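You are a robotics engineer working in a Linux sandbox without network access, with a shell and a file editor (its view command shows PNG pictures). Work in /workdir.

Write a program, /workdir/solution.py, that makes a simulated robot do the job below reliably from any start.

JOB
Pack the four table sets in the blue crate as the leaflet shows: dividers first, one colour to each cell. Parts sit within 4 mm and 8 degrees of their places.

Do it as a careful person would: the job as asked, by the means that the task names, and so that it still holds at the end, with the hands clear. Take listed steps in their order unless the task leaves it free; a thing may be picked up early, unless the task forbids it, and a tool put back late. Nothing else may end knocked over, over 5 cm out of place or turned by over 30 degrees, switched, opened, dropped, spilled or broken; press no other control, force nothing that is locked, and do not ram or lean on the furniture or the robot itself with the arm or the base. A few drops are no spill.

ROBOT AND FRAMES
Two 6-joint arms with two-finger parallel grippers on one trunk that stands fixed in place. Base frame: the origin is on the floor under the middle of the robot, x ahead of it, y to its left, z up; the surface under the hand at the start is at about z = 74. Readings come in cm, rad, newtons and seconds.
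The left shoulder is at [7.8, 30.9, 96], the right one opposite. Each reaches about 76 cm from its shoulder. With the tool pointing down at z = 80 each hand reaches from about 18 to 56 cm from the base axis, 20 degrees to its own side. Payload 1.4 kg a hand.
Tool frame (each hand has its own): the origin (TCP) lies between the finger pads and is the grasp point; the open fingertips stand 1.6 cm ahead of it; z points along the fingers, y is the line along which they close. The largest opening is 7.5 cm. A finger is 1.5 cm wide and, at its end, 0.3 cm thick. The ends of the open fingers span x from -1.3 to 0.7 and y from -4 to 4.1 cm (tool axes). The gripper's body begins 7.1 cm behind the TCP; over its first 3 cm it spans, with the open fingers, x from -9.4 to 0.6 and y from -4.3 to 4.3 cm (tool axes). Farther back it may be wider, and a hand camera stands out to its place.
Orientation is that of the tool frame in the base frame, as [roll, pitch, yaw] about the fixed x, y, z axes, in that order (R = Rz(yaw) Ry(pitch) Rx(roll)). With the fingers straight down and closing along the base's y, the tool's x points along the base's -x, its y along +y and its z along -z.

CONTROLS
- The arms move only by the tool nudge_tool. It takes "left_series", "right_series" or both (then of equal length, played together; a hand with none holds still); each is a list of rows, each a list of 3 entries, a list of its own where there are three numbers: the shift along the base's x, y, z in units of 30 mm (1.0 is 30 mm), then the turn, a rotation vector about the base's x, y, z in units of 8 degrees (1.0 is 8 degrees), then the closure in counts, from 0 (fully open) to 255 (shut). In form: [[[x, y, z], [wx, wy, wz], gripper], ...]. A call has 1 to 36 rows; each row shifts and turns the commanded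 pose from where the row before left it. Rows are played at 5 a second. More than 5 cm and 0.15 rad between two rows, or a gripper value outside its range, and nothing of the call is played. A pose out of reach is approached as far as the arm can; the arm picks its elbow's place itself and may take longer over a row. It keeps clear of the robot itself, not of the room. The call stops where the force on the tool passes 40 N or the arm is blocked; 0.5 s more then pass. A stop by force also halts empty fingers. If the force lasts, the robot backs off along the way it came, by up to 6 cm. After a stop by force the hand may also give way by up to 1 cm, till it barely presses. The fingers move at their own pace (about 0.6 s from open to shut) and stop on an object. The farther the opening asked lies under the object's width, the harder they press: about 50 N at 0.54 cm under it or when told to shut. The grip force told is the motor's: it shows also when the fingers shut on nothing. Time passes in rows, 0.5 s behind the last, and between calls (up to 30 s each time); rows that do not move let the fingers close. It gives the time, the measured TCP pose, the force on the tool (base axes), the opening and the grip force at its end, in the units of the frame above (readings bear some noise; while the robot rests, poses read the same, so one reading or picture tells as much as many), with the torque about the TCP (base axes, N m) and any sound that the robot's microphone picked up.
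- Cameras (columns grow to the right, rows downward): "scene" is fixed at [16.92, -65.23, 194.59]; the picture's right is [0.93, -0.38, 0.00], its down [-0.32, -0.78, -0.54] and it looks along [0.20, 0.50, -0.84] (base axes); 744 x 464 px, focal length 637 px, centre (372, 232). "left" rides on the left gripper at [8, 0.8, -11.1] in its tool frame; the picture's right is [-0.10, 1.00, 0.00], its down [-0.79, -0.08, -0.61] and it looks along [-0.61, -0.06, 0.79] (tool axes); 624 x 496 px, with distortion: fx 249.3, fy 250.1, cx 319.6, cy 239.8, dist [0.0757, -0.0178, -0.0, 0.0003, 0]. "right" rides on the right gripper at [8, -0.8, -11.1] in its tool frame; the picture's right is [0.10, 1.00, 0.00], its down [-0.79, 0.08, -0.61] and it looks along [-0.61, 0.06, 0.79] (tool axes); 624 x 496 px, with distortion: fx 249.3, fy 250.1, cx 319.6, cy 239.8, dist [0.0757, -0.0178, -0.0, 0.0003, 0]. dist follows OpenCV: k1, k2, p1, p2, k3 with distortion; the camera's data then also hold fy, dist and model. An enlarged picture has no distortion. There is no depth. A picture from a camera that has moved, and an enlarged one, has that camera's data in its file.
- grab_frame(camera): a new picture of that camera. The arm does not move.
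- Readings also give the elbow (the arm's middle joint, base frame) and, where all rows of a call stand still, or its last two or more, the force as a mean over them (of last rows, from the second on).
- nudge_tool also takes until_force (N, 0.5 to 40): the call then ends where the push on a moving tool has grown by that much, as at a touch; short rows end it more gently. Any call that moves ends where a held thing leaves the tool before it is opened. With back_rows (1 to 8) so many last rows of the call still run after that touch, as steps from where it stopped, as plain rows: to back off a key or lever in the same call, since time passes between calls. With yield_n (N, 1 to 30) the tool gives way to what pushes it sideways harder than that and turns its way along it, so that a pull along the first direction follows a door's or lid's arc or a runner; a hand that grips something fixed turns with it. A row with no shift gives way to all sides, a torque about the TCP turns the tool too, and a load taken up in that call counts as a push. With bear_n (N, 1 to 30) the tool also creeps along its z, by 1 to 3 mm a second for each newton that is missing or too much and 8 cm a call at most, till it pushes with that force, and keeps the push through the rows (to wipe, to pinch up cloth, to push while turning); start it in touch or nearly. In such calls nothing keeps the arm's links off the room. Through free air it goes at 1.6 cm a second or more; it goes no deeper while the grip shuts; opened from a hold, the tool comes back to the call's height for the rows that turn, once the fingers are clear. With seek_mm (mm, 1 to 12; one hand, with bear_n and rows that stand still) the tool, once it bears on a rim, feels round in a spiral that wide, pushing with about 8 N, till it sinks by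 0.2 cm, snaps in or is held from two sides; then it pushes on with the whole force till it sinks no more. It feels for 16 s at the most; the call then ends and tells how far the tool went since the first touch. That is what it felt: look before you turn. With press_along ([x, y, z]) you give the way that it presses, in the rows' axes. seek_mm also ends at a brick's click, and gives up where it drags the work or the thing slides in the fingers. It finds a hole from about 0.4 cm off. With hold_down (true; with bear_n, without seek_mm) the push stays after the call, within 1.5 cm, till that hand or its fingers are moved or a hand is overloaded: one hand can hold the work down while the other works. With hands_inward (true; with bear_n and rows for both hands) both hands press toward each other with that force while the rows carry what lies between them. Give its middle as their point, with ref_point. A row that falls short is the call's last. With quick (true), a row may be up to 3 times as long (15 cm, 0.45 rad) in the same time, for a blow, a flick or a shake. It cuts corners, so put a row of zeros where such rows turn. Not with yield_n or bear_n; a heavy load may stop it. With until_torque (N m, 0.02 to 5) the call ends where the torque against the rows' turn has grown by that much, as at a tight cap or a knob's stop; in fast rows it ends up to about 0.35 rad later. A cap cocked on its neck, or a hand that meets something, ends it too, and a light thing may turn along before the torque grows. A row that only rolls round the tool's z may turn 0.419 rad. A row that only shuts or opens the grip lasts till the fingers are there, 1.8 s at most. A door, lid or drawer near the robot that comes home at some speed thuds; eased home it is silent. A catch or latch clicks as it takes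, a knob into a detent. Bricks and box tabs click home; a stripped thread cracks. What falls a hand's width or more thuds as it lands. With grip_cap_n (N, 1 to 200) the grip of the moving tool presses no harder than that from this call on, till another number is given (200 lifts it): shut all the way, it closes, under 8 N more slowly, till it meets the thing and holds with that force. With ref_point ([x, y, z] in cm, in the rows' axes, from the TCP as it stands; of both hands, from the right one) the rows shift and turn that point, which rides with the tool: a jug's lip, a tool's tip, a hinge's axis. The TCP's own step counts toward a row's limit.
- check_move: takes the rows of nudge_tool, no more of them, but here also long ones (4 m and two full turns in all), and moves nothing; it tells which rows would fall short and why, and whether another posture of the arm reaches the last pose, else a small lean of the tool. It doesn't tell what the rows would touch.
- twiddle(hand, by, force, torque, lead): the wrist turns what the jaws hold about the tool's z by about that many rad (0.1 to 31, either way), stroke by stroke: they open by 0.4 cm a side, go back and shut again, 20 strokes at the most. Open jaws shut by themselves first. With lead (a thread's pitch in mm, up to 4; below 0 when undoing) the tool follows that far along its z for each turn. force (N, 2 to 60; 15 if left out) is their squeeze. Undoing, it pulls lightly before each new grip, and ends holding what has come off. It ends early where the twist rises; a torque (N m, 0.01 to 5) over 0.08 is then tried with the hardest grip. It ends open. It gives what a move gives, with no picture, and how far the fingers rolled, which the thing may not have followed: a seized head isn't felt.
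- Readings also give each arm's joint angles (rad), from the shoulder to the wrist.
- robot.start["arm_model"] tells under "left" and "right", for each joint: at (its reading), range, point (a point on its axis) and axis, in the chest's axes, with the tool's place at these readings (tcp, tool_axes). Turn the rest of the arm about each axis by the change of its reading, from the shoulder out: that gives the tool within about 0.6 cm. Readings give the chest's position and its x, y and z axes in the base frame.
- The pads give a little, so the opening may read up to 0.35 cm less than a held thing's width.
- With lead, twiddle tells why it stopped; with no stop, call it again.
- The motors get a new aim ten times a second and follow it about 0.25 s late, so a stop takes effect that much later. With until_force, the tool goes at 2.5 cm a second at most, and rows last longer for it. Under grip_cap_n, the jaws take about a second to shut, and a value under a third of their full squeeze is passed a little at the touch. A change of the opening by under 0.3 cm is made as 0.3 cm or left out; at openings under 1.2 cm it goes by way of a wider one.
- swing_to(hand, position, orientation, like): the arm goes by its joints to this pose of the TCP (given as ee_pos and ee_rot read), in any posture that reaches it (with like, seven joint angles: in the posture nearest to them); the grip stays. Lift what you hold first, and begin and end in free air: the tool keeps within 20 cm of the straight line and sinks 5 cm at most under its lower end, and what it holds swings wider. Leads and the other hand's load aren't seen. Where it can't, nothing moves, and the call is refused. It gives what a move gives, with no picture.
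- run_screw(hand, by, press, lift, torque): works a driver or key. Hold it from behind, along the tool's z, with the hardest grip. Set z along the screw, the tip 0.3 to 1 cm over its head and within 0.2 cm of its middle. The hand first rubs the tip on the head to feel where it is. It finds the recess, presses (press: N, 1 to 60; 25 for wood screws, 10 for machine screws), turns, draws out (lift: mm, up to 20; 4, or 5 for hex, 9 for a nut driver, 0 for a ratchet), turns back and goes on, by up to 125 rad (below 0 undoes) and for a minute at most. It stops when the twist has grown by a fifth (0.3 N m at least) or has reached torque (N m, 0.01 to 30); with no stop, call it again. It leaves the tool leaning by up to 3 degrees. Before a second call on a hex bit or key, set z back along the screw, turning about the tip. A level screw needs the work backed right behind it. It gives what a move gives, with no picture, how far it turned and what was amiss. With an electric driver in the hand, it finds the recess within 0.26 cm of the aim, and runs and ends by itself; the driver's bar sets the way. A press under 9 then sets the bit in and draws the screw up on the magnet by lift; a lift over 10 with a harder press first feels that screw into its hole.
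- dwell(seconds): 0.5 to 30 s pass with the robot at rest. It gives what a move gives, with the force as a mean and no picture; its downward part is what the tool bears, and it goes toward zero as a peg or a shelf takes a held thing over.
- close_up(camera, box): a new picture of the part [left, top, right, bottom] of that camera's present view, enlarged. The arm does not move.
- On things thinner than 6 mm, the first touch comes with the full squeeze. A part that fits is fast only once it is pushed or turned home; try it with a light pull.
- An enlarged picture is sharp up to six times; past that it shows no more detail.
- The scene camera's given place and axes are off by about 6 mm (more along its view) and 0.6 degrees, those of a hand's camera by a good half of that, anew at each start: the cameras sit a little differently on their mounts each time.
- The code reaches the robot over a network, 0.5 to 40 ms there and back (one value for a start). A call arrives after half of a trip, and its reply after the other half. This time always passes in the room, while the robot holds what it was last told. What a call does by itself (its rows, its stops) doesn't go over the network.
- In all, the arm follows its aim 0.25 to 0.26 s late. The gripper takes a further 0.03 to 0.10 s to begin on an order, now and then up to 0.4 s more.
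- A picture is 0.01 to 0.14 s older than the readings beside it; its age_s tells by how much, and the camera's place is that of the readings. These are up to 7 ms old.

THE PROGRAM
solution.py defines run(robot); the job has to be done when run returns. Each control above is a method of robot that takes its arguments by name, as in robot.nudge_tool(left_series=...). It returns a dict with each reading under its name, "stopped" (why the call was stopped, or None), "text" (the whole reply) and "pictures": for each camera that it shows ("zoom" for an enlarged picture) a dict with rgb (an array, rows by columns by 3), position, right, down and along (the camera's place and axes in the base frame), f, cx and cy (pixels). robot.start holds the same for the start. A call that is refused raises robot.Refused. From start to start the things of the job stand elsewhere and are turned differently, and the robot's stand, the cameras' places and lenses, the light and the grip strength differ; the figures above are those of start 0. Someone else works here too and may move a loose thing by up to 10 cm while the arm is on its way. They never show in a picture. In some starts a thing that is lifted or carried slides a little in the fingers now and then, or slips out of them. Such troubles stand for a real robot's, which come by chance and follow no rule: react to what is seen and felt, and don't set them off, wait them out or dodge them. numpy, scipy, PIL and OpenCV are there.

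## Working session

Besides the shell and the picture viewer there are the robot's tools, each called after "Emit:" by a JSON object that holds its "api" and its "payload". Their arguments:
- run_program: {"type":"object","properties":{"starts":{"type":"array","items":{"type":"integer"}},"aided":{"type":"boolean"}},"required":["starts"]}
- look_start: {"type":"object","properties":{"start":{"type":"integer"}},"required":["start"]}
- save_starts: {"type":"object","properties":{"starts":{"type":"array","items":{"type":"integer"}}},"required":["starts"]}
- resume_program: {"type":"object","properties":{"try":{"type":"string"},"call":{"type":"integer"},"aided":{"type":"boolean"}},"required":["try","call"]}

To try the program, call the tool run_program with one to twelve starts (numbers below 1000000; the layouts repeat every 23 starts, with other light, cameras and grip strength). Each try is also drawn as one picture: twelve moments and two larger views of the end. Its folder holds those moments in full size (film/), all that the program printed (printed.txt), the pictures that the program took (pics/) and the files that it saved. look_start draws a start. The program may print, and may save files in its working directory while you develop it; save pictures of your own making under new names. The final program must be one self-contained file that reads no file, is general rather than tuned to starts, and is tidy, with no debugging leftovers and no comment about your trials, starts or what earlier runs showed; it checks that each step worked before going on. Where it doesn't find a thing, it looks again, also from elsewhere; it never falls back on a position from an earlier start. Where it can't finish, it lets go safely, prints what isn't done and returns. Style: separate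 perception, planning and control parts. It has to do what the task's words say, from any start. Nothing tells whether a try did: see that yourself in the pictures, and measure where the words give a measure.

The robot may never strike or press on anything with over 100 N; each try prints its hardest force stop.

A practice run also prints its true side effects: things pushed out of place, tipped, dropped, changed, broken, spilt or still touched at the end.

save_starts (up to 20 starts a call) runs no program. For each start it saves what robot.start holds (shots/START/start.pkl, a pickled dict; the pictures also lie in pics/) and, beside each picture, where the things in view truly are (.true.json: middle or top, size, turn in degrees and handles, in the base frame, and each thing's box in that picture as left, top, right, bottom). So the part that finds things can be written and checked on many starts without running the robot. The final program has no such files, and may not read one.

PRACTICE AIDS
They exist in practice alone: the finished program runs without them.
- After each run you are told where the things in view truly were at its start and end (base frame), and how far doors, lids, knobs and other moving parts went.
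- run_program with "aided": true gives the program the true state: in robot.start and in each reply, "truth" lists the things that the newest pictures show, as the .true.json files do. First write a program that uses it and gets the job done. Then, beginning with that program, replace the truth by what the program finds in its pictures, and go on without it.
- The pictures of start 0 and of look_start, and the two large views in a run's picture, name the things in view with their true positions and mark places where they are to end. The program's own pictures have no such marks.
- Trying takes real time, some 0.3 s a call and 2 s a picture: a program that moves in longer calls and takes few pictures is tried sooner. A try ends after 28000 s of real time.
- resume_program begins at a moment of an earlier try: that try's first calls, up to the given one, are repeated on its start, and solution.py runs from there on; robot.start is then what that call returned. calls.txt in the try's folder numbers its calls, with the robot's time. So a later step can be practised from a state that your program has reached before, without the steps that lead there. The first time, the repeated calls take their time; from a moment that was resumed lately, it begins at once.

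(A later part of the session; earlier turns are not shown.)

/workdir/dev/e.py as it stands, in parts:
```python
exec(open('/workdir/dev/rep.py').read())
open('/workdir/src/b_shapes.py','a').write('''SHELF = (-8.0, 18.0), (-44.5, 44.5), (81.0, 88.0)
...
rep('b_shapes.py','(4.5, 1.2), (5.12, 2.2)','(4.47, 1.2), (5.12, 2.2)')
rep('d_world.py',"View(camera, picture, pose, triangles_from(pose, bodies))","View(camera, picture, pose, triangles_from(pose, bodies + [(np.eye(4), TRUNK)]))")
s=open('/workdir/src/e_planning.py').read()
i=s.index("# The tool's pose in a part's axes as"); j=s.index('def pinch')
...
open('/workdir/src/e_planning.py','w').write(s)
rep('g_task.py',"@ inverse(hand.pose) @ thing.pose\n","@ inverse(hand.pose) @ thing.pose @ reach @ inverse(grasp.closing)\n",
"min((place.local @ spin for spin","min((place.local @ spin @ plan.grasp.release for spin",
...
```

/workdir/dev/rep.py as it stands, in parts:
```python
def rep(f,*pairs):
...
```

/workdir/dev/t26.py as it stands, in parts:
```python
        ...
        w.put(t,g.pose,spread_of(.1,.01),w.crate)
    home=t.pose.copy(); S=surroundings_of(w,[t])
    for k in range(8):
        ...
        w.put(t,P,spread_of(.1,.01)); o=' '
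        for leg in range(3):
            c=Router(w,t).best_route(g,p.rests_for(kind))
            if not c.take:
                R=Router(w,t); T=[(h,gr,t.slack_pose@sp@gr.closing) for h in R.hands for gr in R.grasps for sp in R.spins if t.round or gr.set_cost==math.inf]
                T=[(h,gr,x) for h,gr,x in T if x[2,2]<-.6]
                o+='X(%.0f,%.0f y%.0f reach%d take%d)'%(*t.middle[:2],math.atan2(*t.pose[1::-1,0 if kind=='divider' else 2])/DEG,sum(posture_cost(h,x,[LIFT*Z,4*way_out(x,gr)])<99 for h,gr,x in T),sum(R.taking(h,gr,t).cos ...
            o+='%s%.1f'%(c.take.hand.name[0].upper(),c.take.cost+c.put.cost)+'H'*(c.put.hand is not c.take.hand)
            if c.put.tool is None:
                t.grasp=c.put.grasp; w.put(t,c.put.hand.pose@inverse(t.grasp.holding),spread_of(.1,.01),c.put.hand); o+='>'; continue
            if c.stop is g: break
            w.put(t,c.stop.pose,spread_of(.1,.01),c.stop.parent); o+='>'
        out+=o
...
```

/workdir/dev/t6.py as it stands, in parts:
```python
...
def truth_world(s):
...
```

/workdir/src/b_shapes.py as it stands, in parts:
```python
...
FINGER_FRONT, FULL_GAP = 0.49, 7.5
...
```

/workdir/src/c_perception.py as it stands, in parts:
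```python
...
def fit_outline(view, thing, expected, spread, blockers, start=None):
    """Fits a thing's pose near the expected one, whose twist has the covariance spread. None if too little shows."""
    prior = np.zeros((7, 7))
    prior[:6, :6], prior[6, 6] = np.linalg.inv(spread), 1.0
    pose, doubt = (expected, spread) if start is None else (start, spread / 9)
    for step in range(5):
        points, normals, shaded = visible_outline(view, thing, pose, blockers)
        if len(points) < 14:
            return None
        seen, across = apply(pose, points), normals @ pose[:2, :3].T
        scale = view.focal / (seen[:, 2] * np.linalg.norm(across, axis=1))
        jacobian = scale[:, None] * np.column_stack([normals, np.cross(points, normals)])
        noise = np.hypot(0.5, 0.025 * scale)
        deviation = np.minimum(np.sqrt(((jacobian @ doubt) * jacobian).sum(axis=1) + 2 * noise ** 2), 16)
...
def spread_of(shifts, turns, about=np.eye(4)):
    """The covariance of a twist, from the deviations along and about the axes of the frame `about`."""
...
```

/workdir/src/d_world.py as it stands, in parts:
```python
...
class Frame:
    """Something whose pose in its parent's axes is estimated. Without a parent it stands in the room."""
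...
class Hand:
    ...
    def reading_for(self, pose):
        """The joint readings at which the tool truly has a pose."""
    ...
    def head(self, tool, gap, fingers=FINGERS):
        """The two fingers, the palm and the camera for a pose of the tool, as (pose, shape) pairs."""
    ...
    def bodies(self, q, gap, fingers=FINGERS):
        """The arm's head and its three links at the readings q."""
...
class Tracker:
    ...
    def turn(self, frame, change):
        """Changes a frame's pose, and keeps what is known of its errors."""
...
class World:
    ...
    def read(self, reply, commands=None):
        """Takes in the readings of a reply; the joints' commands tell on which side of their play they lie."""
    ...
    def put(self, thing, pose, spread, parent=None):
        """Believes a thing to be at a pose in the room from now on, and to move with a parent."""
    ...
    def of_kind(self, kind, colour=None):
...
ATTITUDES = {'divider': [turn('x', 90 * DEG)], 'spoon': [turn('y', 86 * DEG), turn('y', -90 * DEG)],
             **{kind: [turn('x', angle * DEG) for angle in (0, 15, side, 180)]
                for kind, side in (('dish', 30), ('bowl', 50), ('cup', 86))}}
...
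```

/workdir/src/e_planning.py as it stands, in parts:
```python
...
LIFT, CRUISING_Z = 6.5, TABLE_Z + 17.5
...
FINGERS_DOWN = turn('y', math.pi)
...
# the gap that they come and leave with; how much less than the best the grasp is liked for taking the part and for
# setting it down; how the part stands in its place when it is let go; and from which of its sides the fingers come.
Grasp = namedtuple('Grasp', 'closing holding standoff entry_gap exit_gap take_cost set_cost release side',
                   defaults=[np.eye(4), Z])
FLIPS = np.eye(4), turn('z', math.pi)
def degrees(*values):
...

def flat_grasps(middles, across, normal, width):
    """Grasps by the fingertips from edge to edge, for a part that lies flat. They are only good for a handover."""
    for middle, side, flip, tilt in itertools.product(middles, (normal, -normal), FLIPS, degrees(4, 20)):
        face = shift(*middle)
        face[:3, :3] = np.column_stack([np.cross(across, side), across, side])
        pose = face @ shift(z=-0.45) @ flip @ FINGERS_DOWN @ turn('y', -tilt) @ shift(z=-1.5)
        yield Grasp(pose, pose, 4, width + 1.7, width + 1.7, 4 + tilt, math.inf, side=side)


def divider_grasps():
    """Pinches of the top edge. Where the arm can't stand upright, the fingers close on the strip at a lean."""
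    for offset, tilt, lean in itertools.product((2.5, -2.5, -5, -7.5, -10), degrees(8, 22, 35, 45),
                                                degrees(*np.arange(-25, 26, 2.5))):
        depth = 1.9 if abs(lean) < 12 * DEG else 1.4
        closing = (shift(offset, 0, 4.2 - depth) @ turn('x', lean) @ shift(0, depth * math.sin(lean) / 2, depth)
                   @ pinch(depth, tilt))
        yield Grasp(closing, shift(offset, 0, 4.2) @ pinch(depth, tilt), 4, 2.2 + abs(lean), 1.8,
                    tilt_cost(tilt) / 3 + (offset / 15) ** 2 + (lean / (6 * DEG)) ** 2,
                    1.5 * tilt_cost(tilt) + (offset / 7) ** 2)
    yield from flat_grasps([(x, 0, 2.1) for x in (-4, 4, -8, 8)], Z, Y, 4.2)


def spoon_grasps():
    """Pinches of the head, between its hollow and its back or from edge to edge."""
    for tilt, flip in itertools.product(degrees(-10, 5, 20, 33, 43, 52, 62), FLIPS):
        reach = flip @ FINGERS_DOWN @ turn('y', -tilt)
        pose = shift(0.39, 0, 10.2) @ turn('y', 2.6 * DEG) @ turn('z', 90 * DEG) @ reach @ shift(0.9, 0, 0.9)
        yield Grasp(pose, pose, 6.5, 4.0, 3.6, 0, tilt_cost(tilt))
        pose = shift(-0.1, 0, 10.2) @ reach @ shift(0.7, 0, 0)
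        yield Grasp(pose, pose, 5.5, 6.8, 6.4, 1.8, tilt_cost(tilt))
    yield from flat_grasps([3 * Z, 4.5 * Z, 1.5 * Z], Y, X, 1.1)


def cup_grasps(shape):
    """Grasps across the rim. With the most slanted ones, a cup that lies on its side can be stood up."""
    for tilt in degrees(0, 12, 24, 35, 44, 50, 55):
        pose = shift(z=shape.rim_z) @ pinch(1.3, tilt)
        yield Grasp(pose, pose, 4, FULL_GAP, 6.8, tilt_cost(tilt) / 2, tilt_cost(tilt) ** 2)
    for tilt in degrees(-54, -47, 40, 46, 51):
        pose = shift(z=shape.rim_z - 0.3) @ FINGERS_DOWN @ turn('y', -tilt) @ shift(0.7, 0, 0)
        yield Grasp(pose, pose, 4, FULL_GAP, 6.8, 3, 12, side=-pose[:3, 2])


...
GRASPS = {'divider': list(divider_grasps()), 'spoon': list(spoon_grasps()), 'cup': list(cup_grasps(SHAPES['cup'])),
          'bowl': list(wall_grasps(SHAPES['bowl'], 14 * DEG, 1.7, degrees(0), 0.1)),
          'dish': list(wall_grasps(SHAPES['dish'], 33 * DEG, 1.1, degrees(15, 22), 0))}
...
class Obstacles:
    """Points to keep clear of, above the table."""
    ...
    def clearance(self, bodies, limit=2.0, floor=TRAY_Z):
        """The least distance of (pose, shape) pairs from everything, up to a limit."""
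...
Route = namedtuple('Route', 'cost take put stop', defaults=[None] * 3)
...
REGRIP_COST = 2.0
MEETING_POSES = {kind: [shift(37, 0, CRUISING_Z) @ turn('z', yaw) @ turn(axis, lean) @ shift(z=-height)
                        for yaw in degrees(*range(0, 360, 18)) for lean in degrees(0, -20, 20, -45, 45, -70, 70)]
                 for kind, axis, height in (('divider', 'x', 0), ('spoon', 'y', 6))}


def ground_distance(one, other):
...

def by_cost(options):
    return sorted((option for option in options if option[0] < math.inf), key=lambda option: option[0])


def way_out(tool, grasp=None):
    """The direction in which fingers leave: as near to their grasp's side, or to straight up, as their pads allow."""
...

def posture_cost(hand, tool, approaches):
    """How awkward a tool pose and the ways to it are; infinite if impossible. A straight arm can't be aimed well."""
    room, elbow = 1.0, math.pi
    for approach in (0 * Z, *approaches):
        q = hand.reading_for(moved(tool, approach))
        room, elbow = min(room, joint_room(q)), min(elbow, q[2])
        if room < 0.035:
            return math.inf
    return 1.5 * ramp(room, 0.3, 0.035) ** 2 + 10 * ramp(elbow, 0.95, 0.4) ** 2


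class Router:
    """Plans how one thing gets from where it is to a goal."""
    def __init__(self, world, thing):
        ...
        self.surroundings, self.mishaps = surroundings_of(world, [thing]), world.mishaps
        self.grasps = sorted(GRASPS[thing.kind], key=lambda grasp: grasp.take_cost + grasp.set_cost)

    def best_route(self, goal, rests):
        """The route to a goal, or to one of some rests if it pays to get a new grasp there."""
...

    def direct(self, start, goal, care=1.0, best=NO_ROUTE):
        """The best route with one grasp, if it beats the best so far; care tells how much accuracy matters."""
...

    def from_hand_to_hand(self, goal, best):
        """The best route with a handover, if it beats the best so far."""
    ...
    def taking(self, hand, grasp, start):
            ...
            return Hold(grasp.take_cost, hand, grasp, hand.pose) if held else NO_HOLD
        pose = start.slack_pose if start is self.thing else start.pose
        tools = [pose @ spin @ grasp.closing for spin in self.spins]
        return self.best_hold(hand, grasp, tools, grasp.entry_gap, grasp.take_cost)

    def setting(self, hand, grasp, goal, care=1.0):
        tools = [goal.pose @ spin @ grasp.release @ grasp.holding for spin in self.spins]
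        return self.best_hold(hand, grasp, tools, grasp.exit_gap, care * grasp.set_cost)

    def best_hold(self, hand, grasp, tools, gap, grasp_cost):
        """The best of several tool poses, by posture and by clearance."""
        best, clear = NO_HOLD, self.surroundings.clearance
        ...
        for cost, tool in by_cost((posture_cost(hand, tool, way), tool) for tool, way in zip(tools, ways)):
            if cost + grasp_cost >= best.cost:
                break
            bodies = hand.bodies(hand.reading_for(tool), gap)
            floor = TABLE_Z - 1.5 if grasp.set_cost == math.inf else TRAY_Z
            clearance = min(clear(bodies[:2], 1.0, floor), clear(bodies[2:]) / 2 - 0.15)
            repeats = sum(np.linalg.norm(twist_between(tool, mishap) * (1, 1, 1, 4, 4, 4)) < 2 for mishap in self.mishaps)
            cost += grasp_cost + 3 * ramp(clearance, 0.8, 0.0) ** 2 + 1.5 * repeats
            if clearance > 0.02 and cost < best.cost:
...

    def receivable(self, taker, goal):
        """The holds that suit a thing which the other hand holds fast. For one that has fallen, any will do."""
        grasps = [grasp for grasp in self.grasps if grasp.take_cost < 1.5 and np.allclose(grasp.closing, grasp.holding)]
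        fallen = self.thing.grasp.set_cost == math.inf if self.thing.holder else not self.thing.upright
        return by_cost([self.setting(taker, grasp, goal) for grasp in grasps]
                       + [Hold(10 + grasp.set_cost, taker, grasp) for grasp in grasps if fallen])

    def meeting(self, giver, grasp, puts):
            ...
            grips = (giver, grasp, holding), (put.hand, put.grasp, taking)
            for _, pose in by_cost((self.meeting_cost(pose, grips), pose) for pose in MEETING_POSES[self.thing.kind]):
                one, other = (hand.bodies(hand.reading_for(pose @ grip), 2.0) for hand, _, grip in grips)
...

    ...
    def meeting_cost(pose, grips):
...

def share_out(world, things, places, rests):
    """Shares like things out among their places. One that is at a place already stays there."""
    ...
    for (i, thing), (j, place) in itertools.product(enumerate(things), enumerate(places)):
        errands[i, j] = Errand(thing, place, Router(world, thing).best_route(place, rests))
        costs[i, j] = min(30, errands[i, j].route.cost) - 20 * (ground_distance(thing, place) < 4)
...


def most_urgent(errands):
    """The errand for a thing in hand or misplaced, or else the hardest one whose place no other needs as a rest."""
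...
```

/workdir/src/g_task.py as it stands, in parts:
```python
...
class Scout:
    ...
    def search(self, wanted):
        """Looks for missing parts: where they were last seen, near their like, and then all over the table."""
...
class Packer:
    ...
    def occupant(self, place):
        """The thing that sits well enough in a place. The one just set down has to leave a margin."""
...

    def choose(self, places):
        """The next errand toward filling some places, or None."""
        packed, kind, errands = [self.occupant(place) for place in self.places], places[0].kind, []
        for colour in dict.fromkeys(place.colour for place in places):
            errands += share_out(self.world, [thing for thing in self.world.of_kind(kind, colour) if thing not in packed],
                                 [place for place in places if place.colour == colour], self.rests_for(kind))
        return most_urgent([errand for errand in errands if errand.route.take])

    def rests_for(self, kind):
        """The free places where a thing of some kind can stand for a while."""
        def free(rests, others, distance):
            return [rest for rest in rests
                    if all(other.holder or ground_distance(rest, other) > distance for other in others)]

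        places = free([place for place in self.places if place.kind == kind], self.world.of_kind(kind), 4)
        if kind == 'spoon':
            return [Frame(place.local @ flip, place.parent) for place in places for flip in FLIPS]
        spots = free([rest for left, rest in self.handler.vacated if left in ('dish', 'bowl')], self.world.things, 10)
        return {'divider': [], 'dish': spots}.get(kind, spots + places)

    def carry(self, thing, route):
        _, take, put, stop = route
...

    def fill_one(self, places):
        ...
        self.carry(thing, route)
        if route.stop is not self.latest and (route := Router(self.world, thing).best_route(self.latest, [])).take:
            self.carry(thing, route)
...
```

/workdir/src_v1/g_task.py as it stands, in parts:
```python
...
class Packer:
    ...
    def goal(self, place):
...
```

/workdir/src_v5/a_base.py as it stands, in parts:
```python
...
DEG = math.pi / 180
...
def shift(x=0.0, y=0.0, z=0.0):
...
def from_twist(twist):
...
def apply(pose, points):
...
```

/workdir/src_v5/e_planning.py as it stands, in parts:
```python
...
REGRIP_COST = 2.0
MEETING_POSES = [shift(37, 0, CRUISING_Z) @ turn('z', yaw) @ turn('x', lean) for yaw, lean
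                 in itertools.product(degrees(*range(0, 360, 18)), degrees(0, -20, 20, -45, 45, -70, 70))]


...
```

```bash
cd /workdir && cat > dev/slides.py <<'E'
import sys,re,numpy as np
for r in sys.argv[1:]:
    out=[];n=0;cur=None
    for l in open(r+'/log.txt'):
        if ' PUT ' in l: cur=l.split()[3]; n+=1; k=0
        elif cur and ' look ' in l and '| d [' in l:
            d=np.array(re.search(r'\| d \[([^]]*)\]',l).group(1).split(),float); k+=1
            if np.linalg.norm(d[:3])>3.0 or np.linalg.norm(d[3:])>4: out.append('%s#%d:%.0fmm/%.0f'%(cur[:4],k,np.linalg.norm(d[:3]),np.linalg.norm(d[3:])))
            if k==2: cur=None
    print(r[5:],n,*out)
E
python3 dev/slides.py runs/01[89]* runs/02*
```

```text
018_start13 10 ydiv#1:13mm/1 wbow#1:6mm/4 gbow#1:9mm/5 gbow#2:3mm/1 wbow#1:6mm/4
018_start2 6 gdis#2:4mm/1 gdis#1:3mm/1
019_start2 23 wdis#1:3mm/2 gdis#1:3mm/1 gbow#1:4mm/2 gbow#1:16mm/18 wbow#1:4mm/1 gbow#1:4mm/1 gbow#1:4mm/3 wcup#1:9mm/11 gcup#1:4mm/1 gcup#1:7mm/2 gcup#2:4mm/0 gcup#1:6mm/1 gcup#2:6mm/0 gcup#2:4mm/0 gspo#1:3mm/7 gspo#2:28mm/20 wspo#1:6mm/4 wspo#1:4mm/5 gspo#1:10mm/5 gspo#2:18mm/18
019_start4 22 rdiv#1:9mm/1 wdis#1:3mm/1 gdis#1:4mm/1 gdis#2:3mm/1 wbow#1:4mm/2 wbow#1:4mm/2 gbow#1:5mm/0 gbow#1:5mm/1 gbow#1:5mm/1 gbow#1:5mm/3 gbow#1:4mm/1 gcup#2:1mm/6 gcup#1:8mm/6 gcup#2:6mm/1 gcup#1:22mm/4
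020_start16 5 wspo#1:5mm/5 gspo#1:4mm/2
020_start3 2 wspo#1:18mm/8
021_start50 1
021_start54 22 rdiv#1:4mm/0 gbow#1:6mm/3 gbow#2:5mm/1 gcup#1:4mm/0 wcup#2:3mm/2 gcup#1:4mm/3 wspo#1:3mm/1 wspo#1:6mm/2 gspo#1:4mm/3
022_start56 22 wbow#1:3mm/2 wbow#1:3mm/2 gbow#1:3mm/1 wcup#2:3mm/1 gcup#1:5mm/1 gcup#2:4mm/1 gcup#1:6mm/3 gspo#1:3mm/4 wspo#1:4mm/3 wspo#1:3mm/2 wspo#1:6mm/3 gspo#1:6mm/3
022_start66 26 ydiv#1:3mm/2 rdiv#1:3mm/0 gbow#1:4mm/2 gbow#2:6mm/1 gbow#1:5mm/2 gbow#2:5mm/1 gbow#2:4mm/1 gbow#1:3mm/2 wcup#1:6mm/3 gcup#2:3mm/3 gcup#1:3mm/2 wcup#1:5mm/3 gspo#1:12mm/7 gspo#1:9mm/10 gspo#2:2mm/5 gspo#1:4mm/4 wspo#1:3mm/1 wspo#1:6mm/6 wspo#1:5mm/2
022_start73 28 ydiv#1:3mm/1 gdis#1:3mm/2 wbow#1:4mm/2 gbow#1:3mm/2 gbow#1:3mm/2 wbow#1:3mm/1 wcup#1:3mm/5 gcup#1:17mm/3 gcup#2:18mm/5 gspo#1:4mm/1 gspo#1:4mm/4 gspo#1:3mm/3 wspo#1:19mm/6
022_start83 23 gdis#1:4mm/1 gbow#1:4mm/2 wbow#1:3mm/2 wbow#2:3mm/1 gcup#1:6mm/4 gcup#1:6mm/1 gcup#2:3mm/3 gcup#1:4mm/2
023_start106 5 ydiv#1:11mm/1 rdiv#2:5mm/1 wdis#1:4mm/2
023_start47 19 gbow#1:4mm/2 gbow#1:3mm/2 wbow#1:4mm/2 wbow#1:4mm/2 wcup#1:9mm/10 wcup#2:9mm/10 gcup#1:8mm/1 gcup#2:3mm/0 gspo#1:5mm/2 wspo#1:3mm/1
023_start62 25 wbow#1:4mm/2 gbow#1:3mm/2 wbow#1:4mm/2 gbow#1:4mm/2 wcup#1:4mm/2 wcup#2:4mm/1 gspo#1:6mm/4 wspo#1:3mm/4 gspo#1:3mm/1 gspo#1:3mm/2 wspo#1:4mm/3
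023_start96 22 ydiv#1:5mm/1 wdis#1:3mm/2 wdis#2:3mm/1 wbow#1:3mm/1 wbow#1:3mm/2 gbow#1:6mm/2 gbow#2:5mm/1 gcup#1:5mm/0 gcup#2:4mm/1 wcup#1:4mm/3 wcup#2:3mm/1 gspo#1:5mm/4 wspo#1:4mm/3
```

```bash
cd /workdir && cat > /tmp/a.py <<'E'
exec(open('/workdir/dev/t6.py').read().split("if __name__")[0])
w=truth_world(0); L,Rr=w.hands.values()
for kind in ('spoon','divider'):
  t=w.of_kind(kind)[0]; R=Router(w,t)
  flats=[g for g in GRASPS[kind] if g.set_cost==math.inf][:8:2]
  takes=[g for g in GRASPS[kind] if g.take_cost<1.5 and np.allclose(g.closing,g.holding) and g.set_cost<.9]
  rand=[shift(37,0,CRUISING_Z)@from_twist([0,0,0,*r])@shift(*-t.shape.middle) for r in Rotation.random(1500,0).as_rotvec()]
  for f in flats:
    o=''
    for g in takes[:8]:
      for sp in R.spins:
        cl=Obstacles(Rr.head(f.holding,f.exit_gap)).clearance(L.head(sp@g.holding,g.entry_gap),5.0,-math.inf)
        if cl<2.5: o+=' -%.1f'%cl; continue
        grips=(Rr,f,f.holding),(L,g,sp@g.holding)
        o+=' %.1f:%d/%d'%(cl,sum(R.meeting_cost(p,grips)<99 for p in MEETING_POSES[kind]),sum(R.meeting_cost(p,grips)<99 for p in rand))
    print(kind,f.side,f.holding[:3,0].round(),o)
E
python3 /tmp/a.py
```

```text
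spoon [1. 0. 0.] [-0.  0.  1.]  3.8:3/22 3.8:1/4 3.4:3/16 3.5:0/9 2.8:3/11 3.1:0/11 3.3:3/10 3.4:0/10
spoon [1. 0. 0.] [-0. -0. -1.]  -1.2 -1.2 -1.1 -1.1 -1.2 -1.2 -1.3 -1.3
spoon [-1. -0. -0.] [ 0.  0. -1.]  -1.7 -1.7 -1.4 -1.4 -1.4 -1.4 -1.8 -1.8
spoon [-1. -0. -0.] [ 0. -0.  1.]  4.3:1/4 4.3:3/17 3.9:0/2 3.8:3/13 3.2:0/3 3.0:3/10 3.4:0/2 3.4:2/9
divider [0. 1. 0.] [ 1. -0.  0.]  3.7:0/8 --0.4 -2.5 --0.2 --0.4 -2.0 --0.4 3.1:13/42 --0.4 2.7:8/43 --0.4 4.6:13/40
divider [0. 1. 0.] [-1. -0. -0.]  -1.2 --0.4 -0.8 --0.4 --0.4 -0.8 --0.2 -1.4 --0.4 -1.7 --0.4 -2.5
divider [-0. -1. -0.] [-1.  0.  0.]  -1.2 --0.4 -0.8 --0.4 --0.4 -0.8 --0.2 -1.4 --0.4 -1.7 --0.4 -2.5
divider [-0. -1. -0.] [ 1.  0. -0.]  3.7:0/3 --0.4 -2.5 --0.2 --0.4 -2.0 --0.4 3.1:0/2 --0.4 2.7:0/1 --0.4 4.6:0/2
```

```bash
cd /workdir && python3 - <<'E'
exec(open('/workdir/dev/rep.py').read())
s=open('src/e_planning.py').read()
a=s.index('    def best_route(self, goal, rests):'); b=s.index('    def direct(self')
s=s[:a]+'''    def best_route(self, goal, rests=(), spots=()):
        """The first leg toward a goal. A part that has fallen awkwardly is first laid down anew on a free spot."""
        best = self.route_from(self.thing, goal, rests)
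        if self.thing.kind == 'divider':
            return self.from_hand_to_hand(goal, best)
        for bed in beds(self.thing, spots) if not self.thing.upright else ():
            if best.cost > 12:
                first = self.direct(self.thing, bed, 0, Route(min(best.cost, 50) - 3 * REGRIP_COST))
                cost = first.cost + self.route_from(bed, goal, rests).cost if first.take else math.inf
                if cost + REGRIP_COST < best.cost:
                    best = first._replace(cost=cost)
        return best

    def route_from(self, start, goal, rests):
        """The route to a goal, or to one of some rests if it pays to get a new grasp there."""
        best = self.direct(start, goal)
        for rest in rests if best.cost > 2 * REGRIP_COST else ():
            limit = min(best.cost, 50) - REGRIP_COST
            first = self.direct(start, rest, 0.1, Route(limit))
            second = self.direct(rest, goal, 1.0, Route(limit - first.cost))
            if second.take:
                best = first._replace(cost=first.cost + second.cost + REGRIP_COST)
        return best

'''+s[b:]
a=s.index('def flat_grasps'); b=s.index('def divider_grasps')
s=s[:a]+'''def flat_grasps(middles, across, normal, width, tilts):
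    """Grasps from edge to edge by the very fingertips, for a part that lies flat."""
    for middle, side, flip, tilt in itertools.product(middles, (normal, -normal), FLIPS, tilts):
        face = shift(*middle)
        face[:3, :3] = np.column_stack([np.cross(across, side), across, side])
        pose = face @ shift(z=-0.5) @ flip @ FINGERS_DOWN @ turn('y', -tilt) @ shift(z=-1.5)
        yield Grasp(pose, pose, 4, width + 1.7, width + 1.7, 2, 12, side=-pose[:3, 2], flat=True)


'''+s[b:]
open('src/e_planning.py','w').write(s)
rep('e_planning.py','''# setting it down; how the part stands in its place when it is let go; and from which of its sides the fingers come.
Grasp = namedtuple('Grasp', 'closing holding standoff entry_gap exit_gap take_cost set_cost release side',
                   defaults=[np.eye(4), Z])''','''# setting it down; how the part stands in its place when it is let go; from which of its sides the fingers come; and
# whether their tips touch what it lies on.
Grasp = namedtuple('Grasp', 'closing holding standoff entry_gap exit_gap take_cost set_cost release side flat',
                   defaults=[np.eye(4), Z, False])''',
'''Z, Y, 4.2)''','''Z, Y, 4.2, degrees(4, 20))''','''flat_grasps([3 * Z, 4.5 * Z, 1.5 * Z], Y, X, 1.1)''','''flat_grasps([6.1 * Z, 2.5 * Z], Y, X, 1.1, degrees(-32, -26, 5, 23, 29))''',
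'''    for tilt in degrees(-54, -47, 40, 46, 51):
        pose = shift(z=shape.rim_z - 0.3) @ FINGERS_DOWN @ turn('y', -tilt) @ shift(0.7, 0, 0)
        yield Grasp(pose, pose, 4, FULL_GAP, 6.8, 3, 12, side=-pose[:3, 2])
''','''    for tilt in degrees(-100, -80, -62, -54, -47, 44, 51, 65, 85, 105, 120):
        pose = shift(z=shape.rim_z - 0.3) @ FINGERS_DOWN @ turn('y', -tilt) @ shift(0.7, 0, 0)
        yield Grasp(pose, pose, 4, FULL_GAP, 6.8, 2, 12, side=-pose[:3, 2])
''','''TABLE_Z - 1.5 if grasp.set_cost == math.inf else''','''TABLE_Z - 1.5 if grasp.flat else''',
'''        grasps = [grasp for grasp in self.grasps if grasp.take_cost < 1.5 and np.allclose(grasp.closing, grasp.holding)]
        fallen = self.thing.grasp.set_cost == math.inf if self.thing.holder else not self.thing.upright
''','''        grasps = [grasp for grasp in self.grasps if not grasp.flat and np.allclose(grasp.closing, grasp.holding)]
        fallen = self.thing.grasp.flat if self.thing.holder else not self.thing.upright
''','''MEETING_POSES = {kind: [shift(37, 0, CRUISING_Z) @ turn('z', yaw) @ turn(axis, lean) @ shift(z=-height)
                        for yaw in degrees(*range(0, 360, 18)) for lean in degrees(0, -20, 20, -45, 45, -70, 70)]
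                 for kind, axis, height in (('divider', 'x', 0), ('spoon', 'y', 6))}
''','''MEETING_POSES = [shift(37, 0, CRUISING_Z) @ turn('z', yaw) @ turn('x', lean)
                 for yaw in degrees(*range(0, 360, 18)) for lean in degrees(0, -20, 20, -45, 45, -70, 70)]
''','MEETING_POSES[self.thing.kind]','MEETING_POSES',
'''def posture_cost(hand''','''def beds(thing, spots):
    """The ways of laying a fallen part on some spots, with the same side up."""
    attitude = max(ATTITUDES[thing.kind], key=lambda attitude: attitude[2, 0] * thing.pose[2, 0] - abs(attitude[2, 2]))
    x, y, _ = apply(attitude, thing.shape.middle)
    lying = shift(-x, -y, -apply(attitude, thing.shape.corners)[:, 2].min()) @ attitude
    return [Frame(spot.local @ turn('z', yaw) @ lying, spot.parent)
            for spot in sorted(spots, key=lambda spot: spot.pose[0, 3]) if ground_distance(spot, thing) < 35
            for yaw in degrees(*range(0, 360, 45))]


def posture_cost(hand''',
'''        self.grasps = sorted(GRASPS[thing.kind], key=lambda grasp: grasp.take_cost + grasp.set_cost)
''','''        self.grasps = sorted(GRASPS[thing.kind], key=lambda grasp: grasp.take_cost + grasp.set_cost)
        self.holds = {}
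''','''        pose = start.slack_pose if start is self.thing else start.pose
        tools = [pose @ spin @ grasp.closing for spin in self.spins]
        return self.best_hold(hand, grasp, tools, grasp.entry_gap, grasp.take_cost)

    def setting(self, hand, grasp, goal, care=1.0):
        tools = [goal.pose @ spin @ grasp.release @ grasp.holding for spin in self.spins]
        return self.best_hold(hand, grasp, tools, grasp.exit_gap, care * grasp.set_cost)

    def best_hold(self, hand, grasp, tools, gap, grasp_cost):
''','''        return self.hold_at(start, hand, grasp, True, grasp.take_cost)

    def setting(self, hand, grasp, goal, care=1.0):
        return self.hold_at(goal, hand, grasp, False, care * grasp.set_cost)

    def hold_at(self, frame, hand, grasp, taking, grasp_cost):
        key = frame, hand, id(grasp), taking
        if key not in self.holds:
            pose = frame.slack_pose if frame is self.thing else frame.pose
            grip, gap = (grasp.closing, grasp.entry_gap) if taking else (grasp.release @ grasp.holding, grasp.exit_gap)
            self.holds[key] = self.best_hold(hand, grasp, [pose @ spin @ grip for spin in self.spins], gap)
        return self.holds[key]._replace(cost=self.holds[key].cost + grasp_cost)

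    def best_hold(self, hand, grasp, tools, gap):
''','''if cost + grasp_cost >= best.cost:''','''if cost >= best.cost:''','''cost += grasp_cost + 3 *''','''cost += 3 *''',
'''def share_out(world, things, places, rests):''','''def share_out(world, things, places, rests, spots):''','''best_route(place, rests))''','''best_route(place, rests, spots))''')
rep('d_world.py','(0, 15, side, 180)','(0, 15, side)')
s=open('src/g_task.py').read()
a=s.index('    def choose(self, places):'); b=s.index('    def carry(self')
s=s[:a]+'''    def choose(self, places):
        """The next errand toward filling some places, or None."""
        packed, kind, errands = [self.occupant(place) for place in self.places], places[0].kind, []
        for colour in dict.fromkeys(place.colour for place in places):
            things = [thing for thing in self.world.of_kind(kind, colour) if thing not in packed]
            errands += share_out(self.world, things, [place for place in places if place.colour == colour],
                                 self.rests_for(kind), self.free_spots())
        return most_urgent([errand for errand in errands if errand.route.take])

    def free_spots(self):
        """The spots on the trays from which a dish or a bowl has gone."""
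        return unoccupied([spot for kind, spot in self.handler.vacated if kind in ('dish', 'bowl')], self.world.things, 10)

    def rests_for(self, kind):
        """The free places where a thing of some kind can stand for a while."""
        places = unoccupied([place for place in self.places if place.kind == kind], self.world.of_kind(kind), 4)
        if kind == 'spoon':
            return [Frame(place.local @ flip, place.parent) for place in places for flip in FLIPS]
        return {'divider': [], 'dish': self.free_spots()}.get(kind, self.free_spots() + places)

'''+s[b:]
open('src/g_task.py','w').write(s)
rep('g_task.py','best_route(self.latest, [])','best_route(self.latest)')
rep('e_planning.py','''def by_cost(options):''','''def unoccupied(frames, things, distance):
    return [frame for frame in frames if all(thing.holder or np.linalg.norm((thing.middle - frame.pose[:3, 3])[:2]) > distance
                                             for thing in things)]


def by_cost(options):''')
s=open('dev/t26.py').read()
s=s.replace("best_route(g,p.rests_for(kind))","best_route(g,p.rests_for(kind),p.free_spots())").replace("gr.set_cost==math.inf","gr.flat").replace("range(3)","range(5)").replace("o+='>'\n        out","o+='>' if t.upright else '_'\n        out")
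open('dev/t26.py','w').write(s)
E
(timeout 560 python3 dev/t26.py spoon 0 2 7 16 13 > /tmp/o1 2>&1 & timeout 560 python3 dev/t26.py cup 0 2 16 13 > /tmp/o2 2>&1; wait; cat /tmp/o1 /tmp/o2)
```

```text
spoon 0 [44 12]  R3.5>L0.8 R2.0_R4.9>L2.8 R2.0_R3.8>L0.8 R2.0_R3.6>L2.8 R2.0_R3.8>L0.8 R2.0_R3.6>L2.8 R4.1_R3.2>L0.8 R2.0_R3.6>L2.8 3s
spoon 2 [51  7]  R3.9>L1.4 X(48,-24 y116 reach13 take10) R2.1_R4.3>L1.4 X(40,-33 y-10 reach7 take0) R2.7_R3.4>L1.4 X(44,-29 y168 reach6 take5) X(48,-35 y-147 reach6 take0) X(46,-39 y140 reach6 take0) 2s
spoon 7 [50 27]  L2.8_R3.4>L2.2 R3.7_L3.5>L2.2 L6.0>L2.2 L3.5>L2.2 R3.3>L2.2 L3.9>L2.2 R2.0_R3.2>L2.2 R3.1_L3.5>L2.2 2s
spoon 16 [54 27]  L2.0_L5.2>L3.5 R2.0_L3.8>L3.5 L5.5>L3.5 L5.9>L3.5 R2.0_L5.2>L3.5 L5.6>L3.5 L3.5>L3.5 L3.9>L3.5 3s
spoon 13 [44 22]  R2.2_R3.9>L0.8 L2.9_L3.2>L1.1 R2.2_R4.8>L0.8 R2.3_L3.2>L1.1 R4.4>L0.8 R4.6>L3.6 L4.7_R3.2>L0.8 L6.0>L1.1 2s
cup 0 [44 12]  L3.8>L0.0 X(53,48 y80 reach13 take0) L3.3_L5.7>L0.0 L8.7>L0.0 L3.2>L0.0 X(55,43 y-164 reach26 take0) L4.2>L0.0 L2.4>L0.0 5s
cup 2 [51  7]  L9.0>L0.3 L8.9>L0.3 X(56,33 y71 reach17 take0) L3.3 X(60,40 y-33 reach7 take0) L4.5_L3.3 L3.4 X(61,41 y49 reach6 take0) 4s
cup 16 [54 27]  X(60,63 y77 reach2 take0) X(59,60 y-42 reach8 take0) X(73,50 y-57 reach2 take0) L3.2>L0.6 X(58,59 y36 reach4 take0) X(59,59 y118 reach16 take0) L13.4_L3.3 X(60,60 y-29 reach3 take0) 4s
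cup 13 [44 22]  X(51,45 y69 reach14 take0) X(54,53 y4 reach9 take0) X(63,54 y111 reach14 take0) X(57,57 y110 reach16 take0) X(63,52 y-102 reach18 take0) L8.8>L0.0 X(60,55 y-131 reach15 take0) L3.9>L0.0 3s
```

```bash
cd /workdir && python3 - <<'E'
s=open('dev/t26.py').read()
s=s.replace("    home=t.pose.copy();","""    if os.environ.get('LAST'):
        for g2 in p.places:
            if g2.kind==kind and g2 is not g: w.put(next(u for u in w.of_kind(kind,g2.colour) if u.parent is None and u is not t),g2.pose,spread_of(.1,.01),w.crate)
    home=t.pose.copy();""")
s=s.replace("for gr in R.grasps)); break","""for gr in R.grasps))
                if os.environ.get('WHY'):
                    for h,gr,x in T:
                        if posture_cost(h,x,[LIFT*Z,4*way_out(x,gr)])<99: print('  tilt %.0f lean %.0f'%(math.asin(x[2,0])/DEG,math.asin(x[2,1])/DEG),[round(float(R.surroundings.clearance([b])),1) for b in h.bodies(h.reading_for(x),gr.entry_gap)])
                    sys.exit()
                break""")
open('dev/t26.py','w').write(s)
E
(LAST=1 timeout 560 python3 dev/t26.py spoon 0 2 13 > /tmp/o1 2>&1 & LAST=1 timeout 560 python3 dev/t26.py cup 0 2 16 13 > /tmp/o2 2>&1; wait; cat /tmp/o1 /tmp/o2); LAST=1 WHY=1 python3 dev/t26.py cup 13 | head
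```

```text
spoon 0 [44 12]  X(46,-17 y113 reach19 take19) X(40,-18 y-170 reach6 take6) X(47,-14 y109 reach20 take18) X(42,-20 y-85 reach18 take18) X(44,-7 y-13 reach11 take11) X(44,-13 y170 reach7 take7) X(50,-22 y-139 reach6 take5) X(49,-8 y-157 reach8 take6) 6s
spoon 2 [51  7]  X(45,-23 y-57 reach17 take13) X(48,-24 y116 reach13 take13) X(50,-22 y69 reach10 take10) X(40,-33 y-10 reach7 take7) X(45,-29 y-58 reach13 take13) X(44,-29 y168 reach6 take6) X(48,-35 y-147 reach6 take6) X(46,-39 y140 reach6 take6) 5s
spoon 13 [44 22]  X(47,-3 y-60 reach20 take15) X(41,-23 y-66 reach19 take19) X(47,-2 y95 reach14 take14) X(34,-11 y82 reach16 take16) X(42,-1 y-68 reach17 take11) X(43,-16 y-92 reach15 take15) X(38,-15 y-108 reach10 take10) X(40,-21 y-15 reach8 take8) 8s
cup 0 [44 12]  L4.1_L4.3>L0.0 L8.8>L0.0 X(56,38 y5 reach12 take0) L4.1>L0.0 L5.9>L0.0 X(56,31 y-67 reach17 take0) L3.8>L0.0 L3.2>L0.0 6s
cup 2 [51  7]  X(62,29 y-21 reach6 take0) L4.5_L3.3 L3.2>L0.3 L2.8>L0.3 L4.1>L0.3 L3.2>L0.3 L3.2>L0.3 L6.7_L3.3 6s
cup 16 [54 27]  X(65,52 y5 reach1 take0) L3.2>L0.6 L3.2>L0.6 X(64,53 y-2 reach2 take0) L4.0>L0.6 X(62,56 y75 reach4 take0) L2.0_L6.0 L3.2>L0.6 4s
cup 13 [44 22]  L4.9 L4.6_L2.4>L0.0 L5.0_L3.5 L4.2>L0.0 L4.9 L8.8>L0.0 L3.5_L5.7 X(56,43 y13 reach11 take0) 7s
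  tilt -14 lean -45 [0.1, -1.3, 1.6, 2.0, 2.0, 2.0, 2.0]
  tilt -17 lean -30 [-0.2, -0.7, -0.2, 2.0, 2.0, 2.0, 2.0]
  tilt -18 lean -15 [-0.3, 0.1, -0.8, 2.0, 2.0, 2.0, 1.0]
  tilt -19 lean -0 [-0.6, 1.1, -1.1, 2.0, 2.0, 2.0, -1.1]
  tilt -18 lean 15 [-0.6, 1.2, -1.3, 2.0, 2.0, 2.0, -2.1]
  tilt -29 lean -30 [0.6, -0.8, 2.0, 2.0, 2.0, 2.0, 2.0]
  tilt -33 lean -15 [0.1, -0.0, 0.9, 2.0, 2.0, 2.0, 2.0]
  tilt -34 lean -0 [-0.2, 0.9, 0.3, 2.0, 2.0, 2.0, 2.0]
  tilt -33 lean 15 [-0.0, 1.2, -0.5, 1.9, 2.0, 2.0, 1.0]
  tilt -29 lean 30 [-0.8, 0.3, -1.1, 1.1, 2.0, 2.0, -0.3]
```

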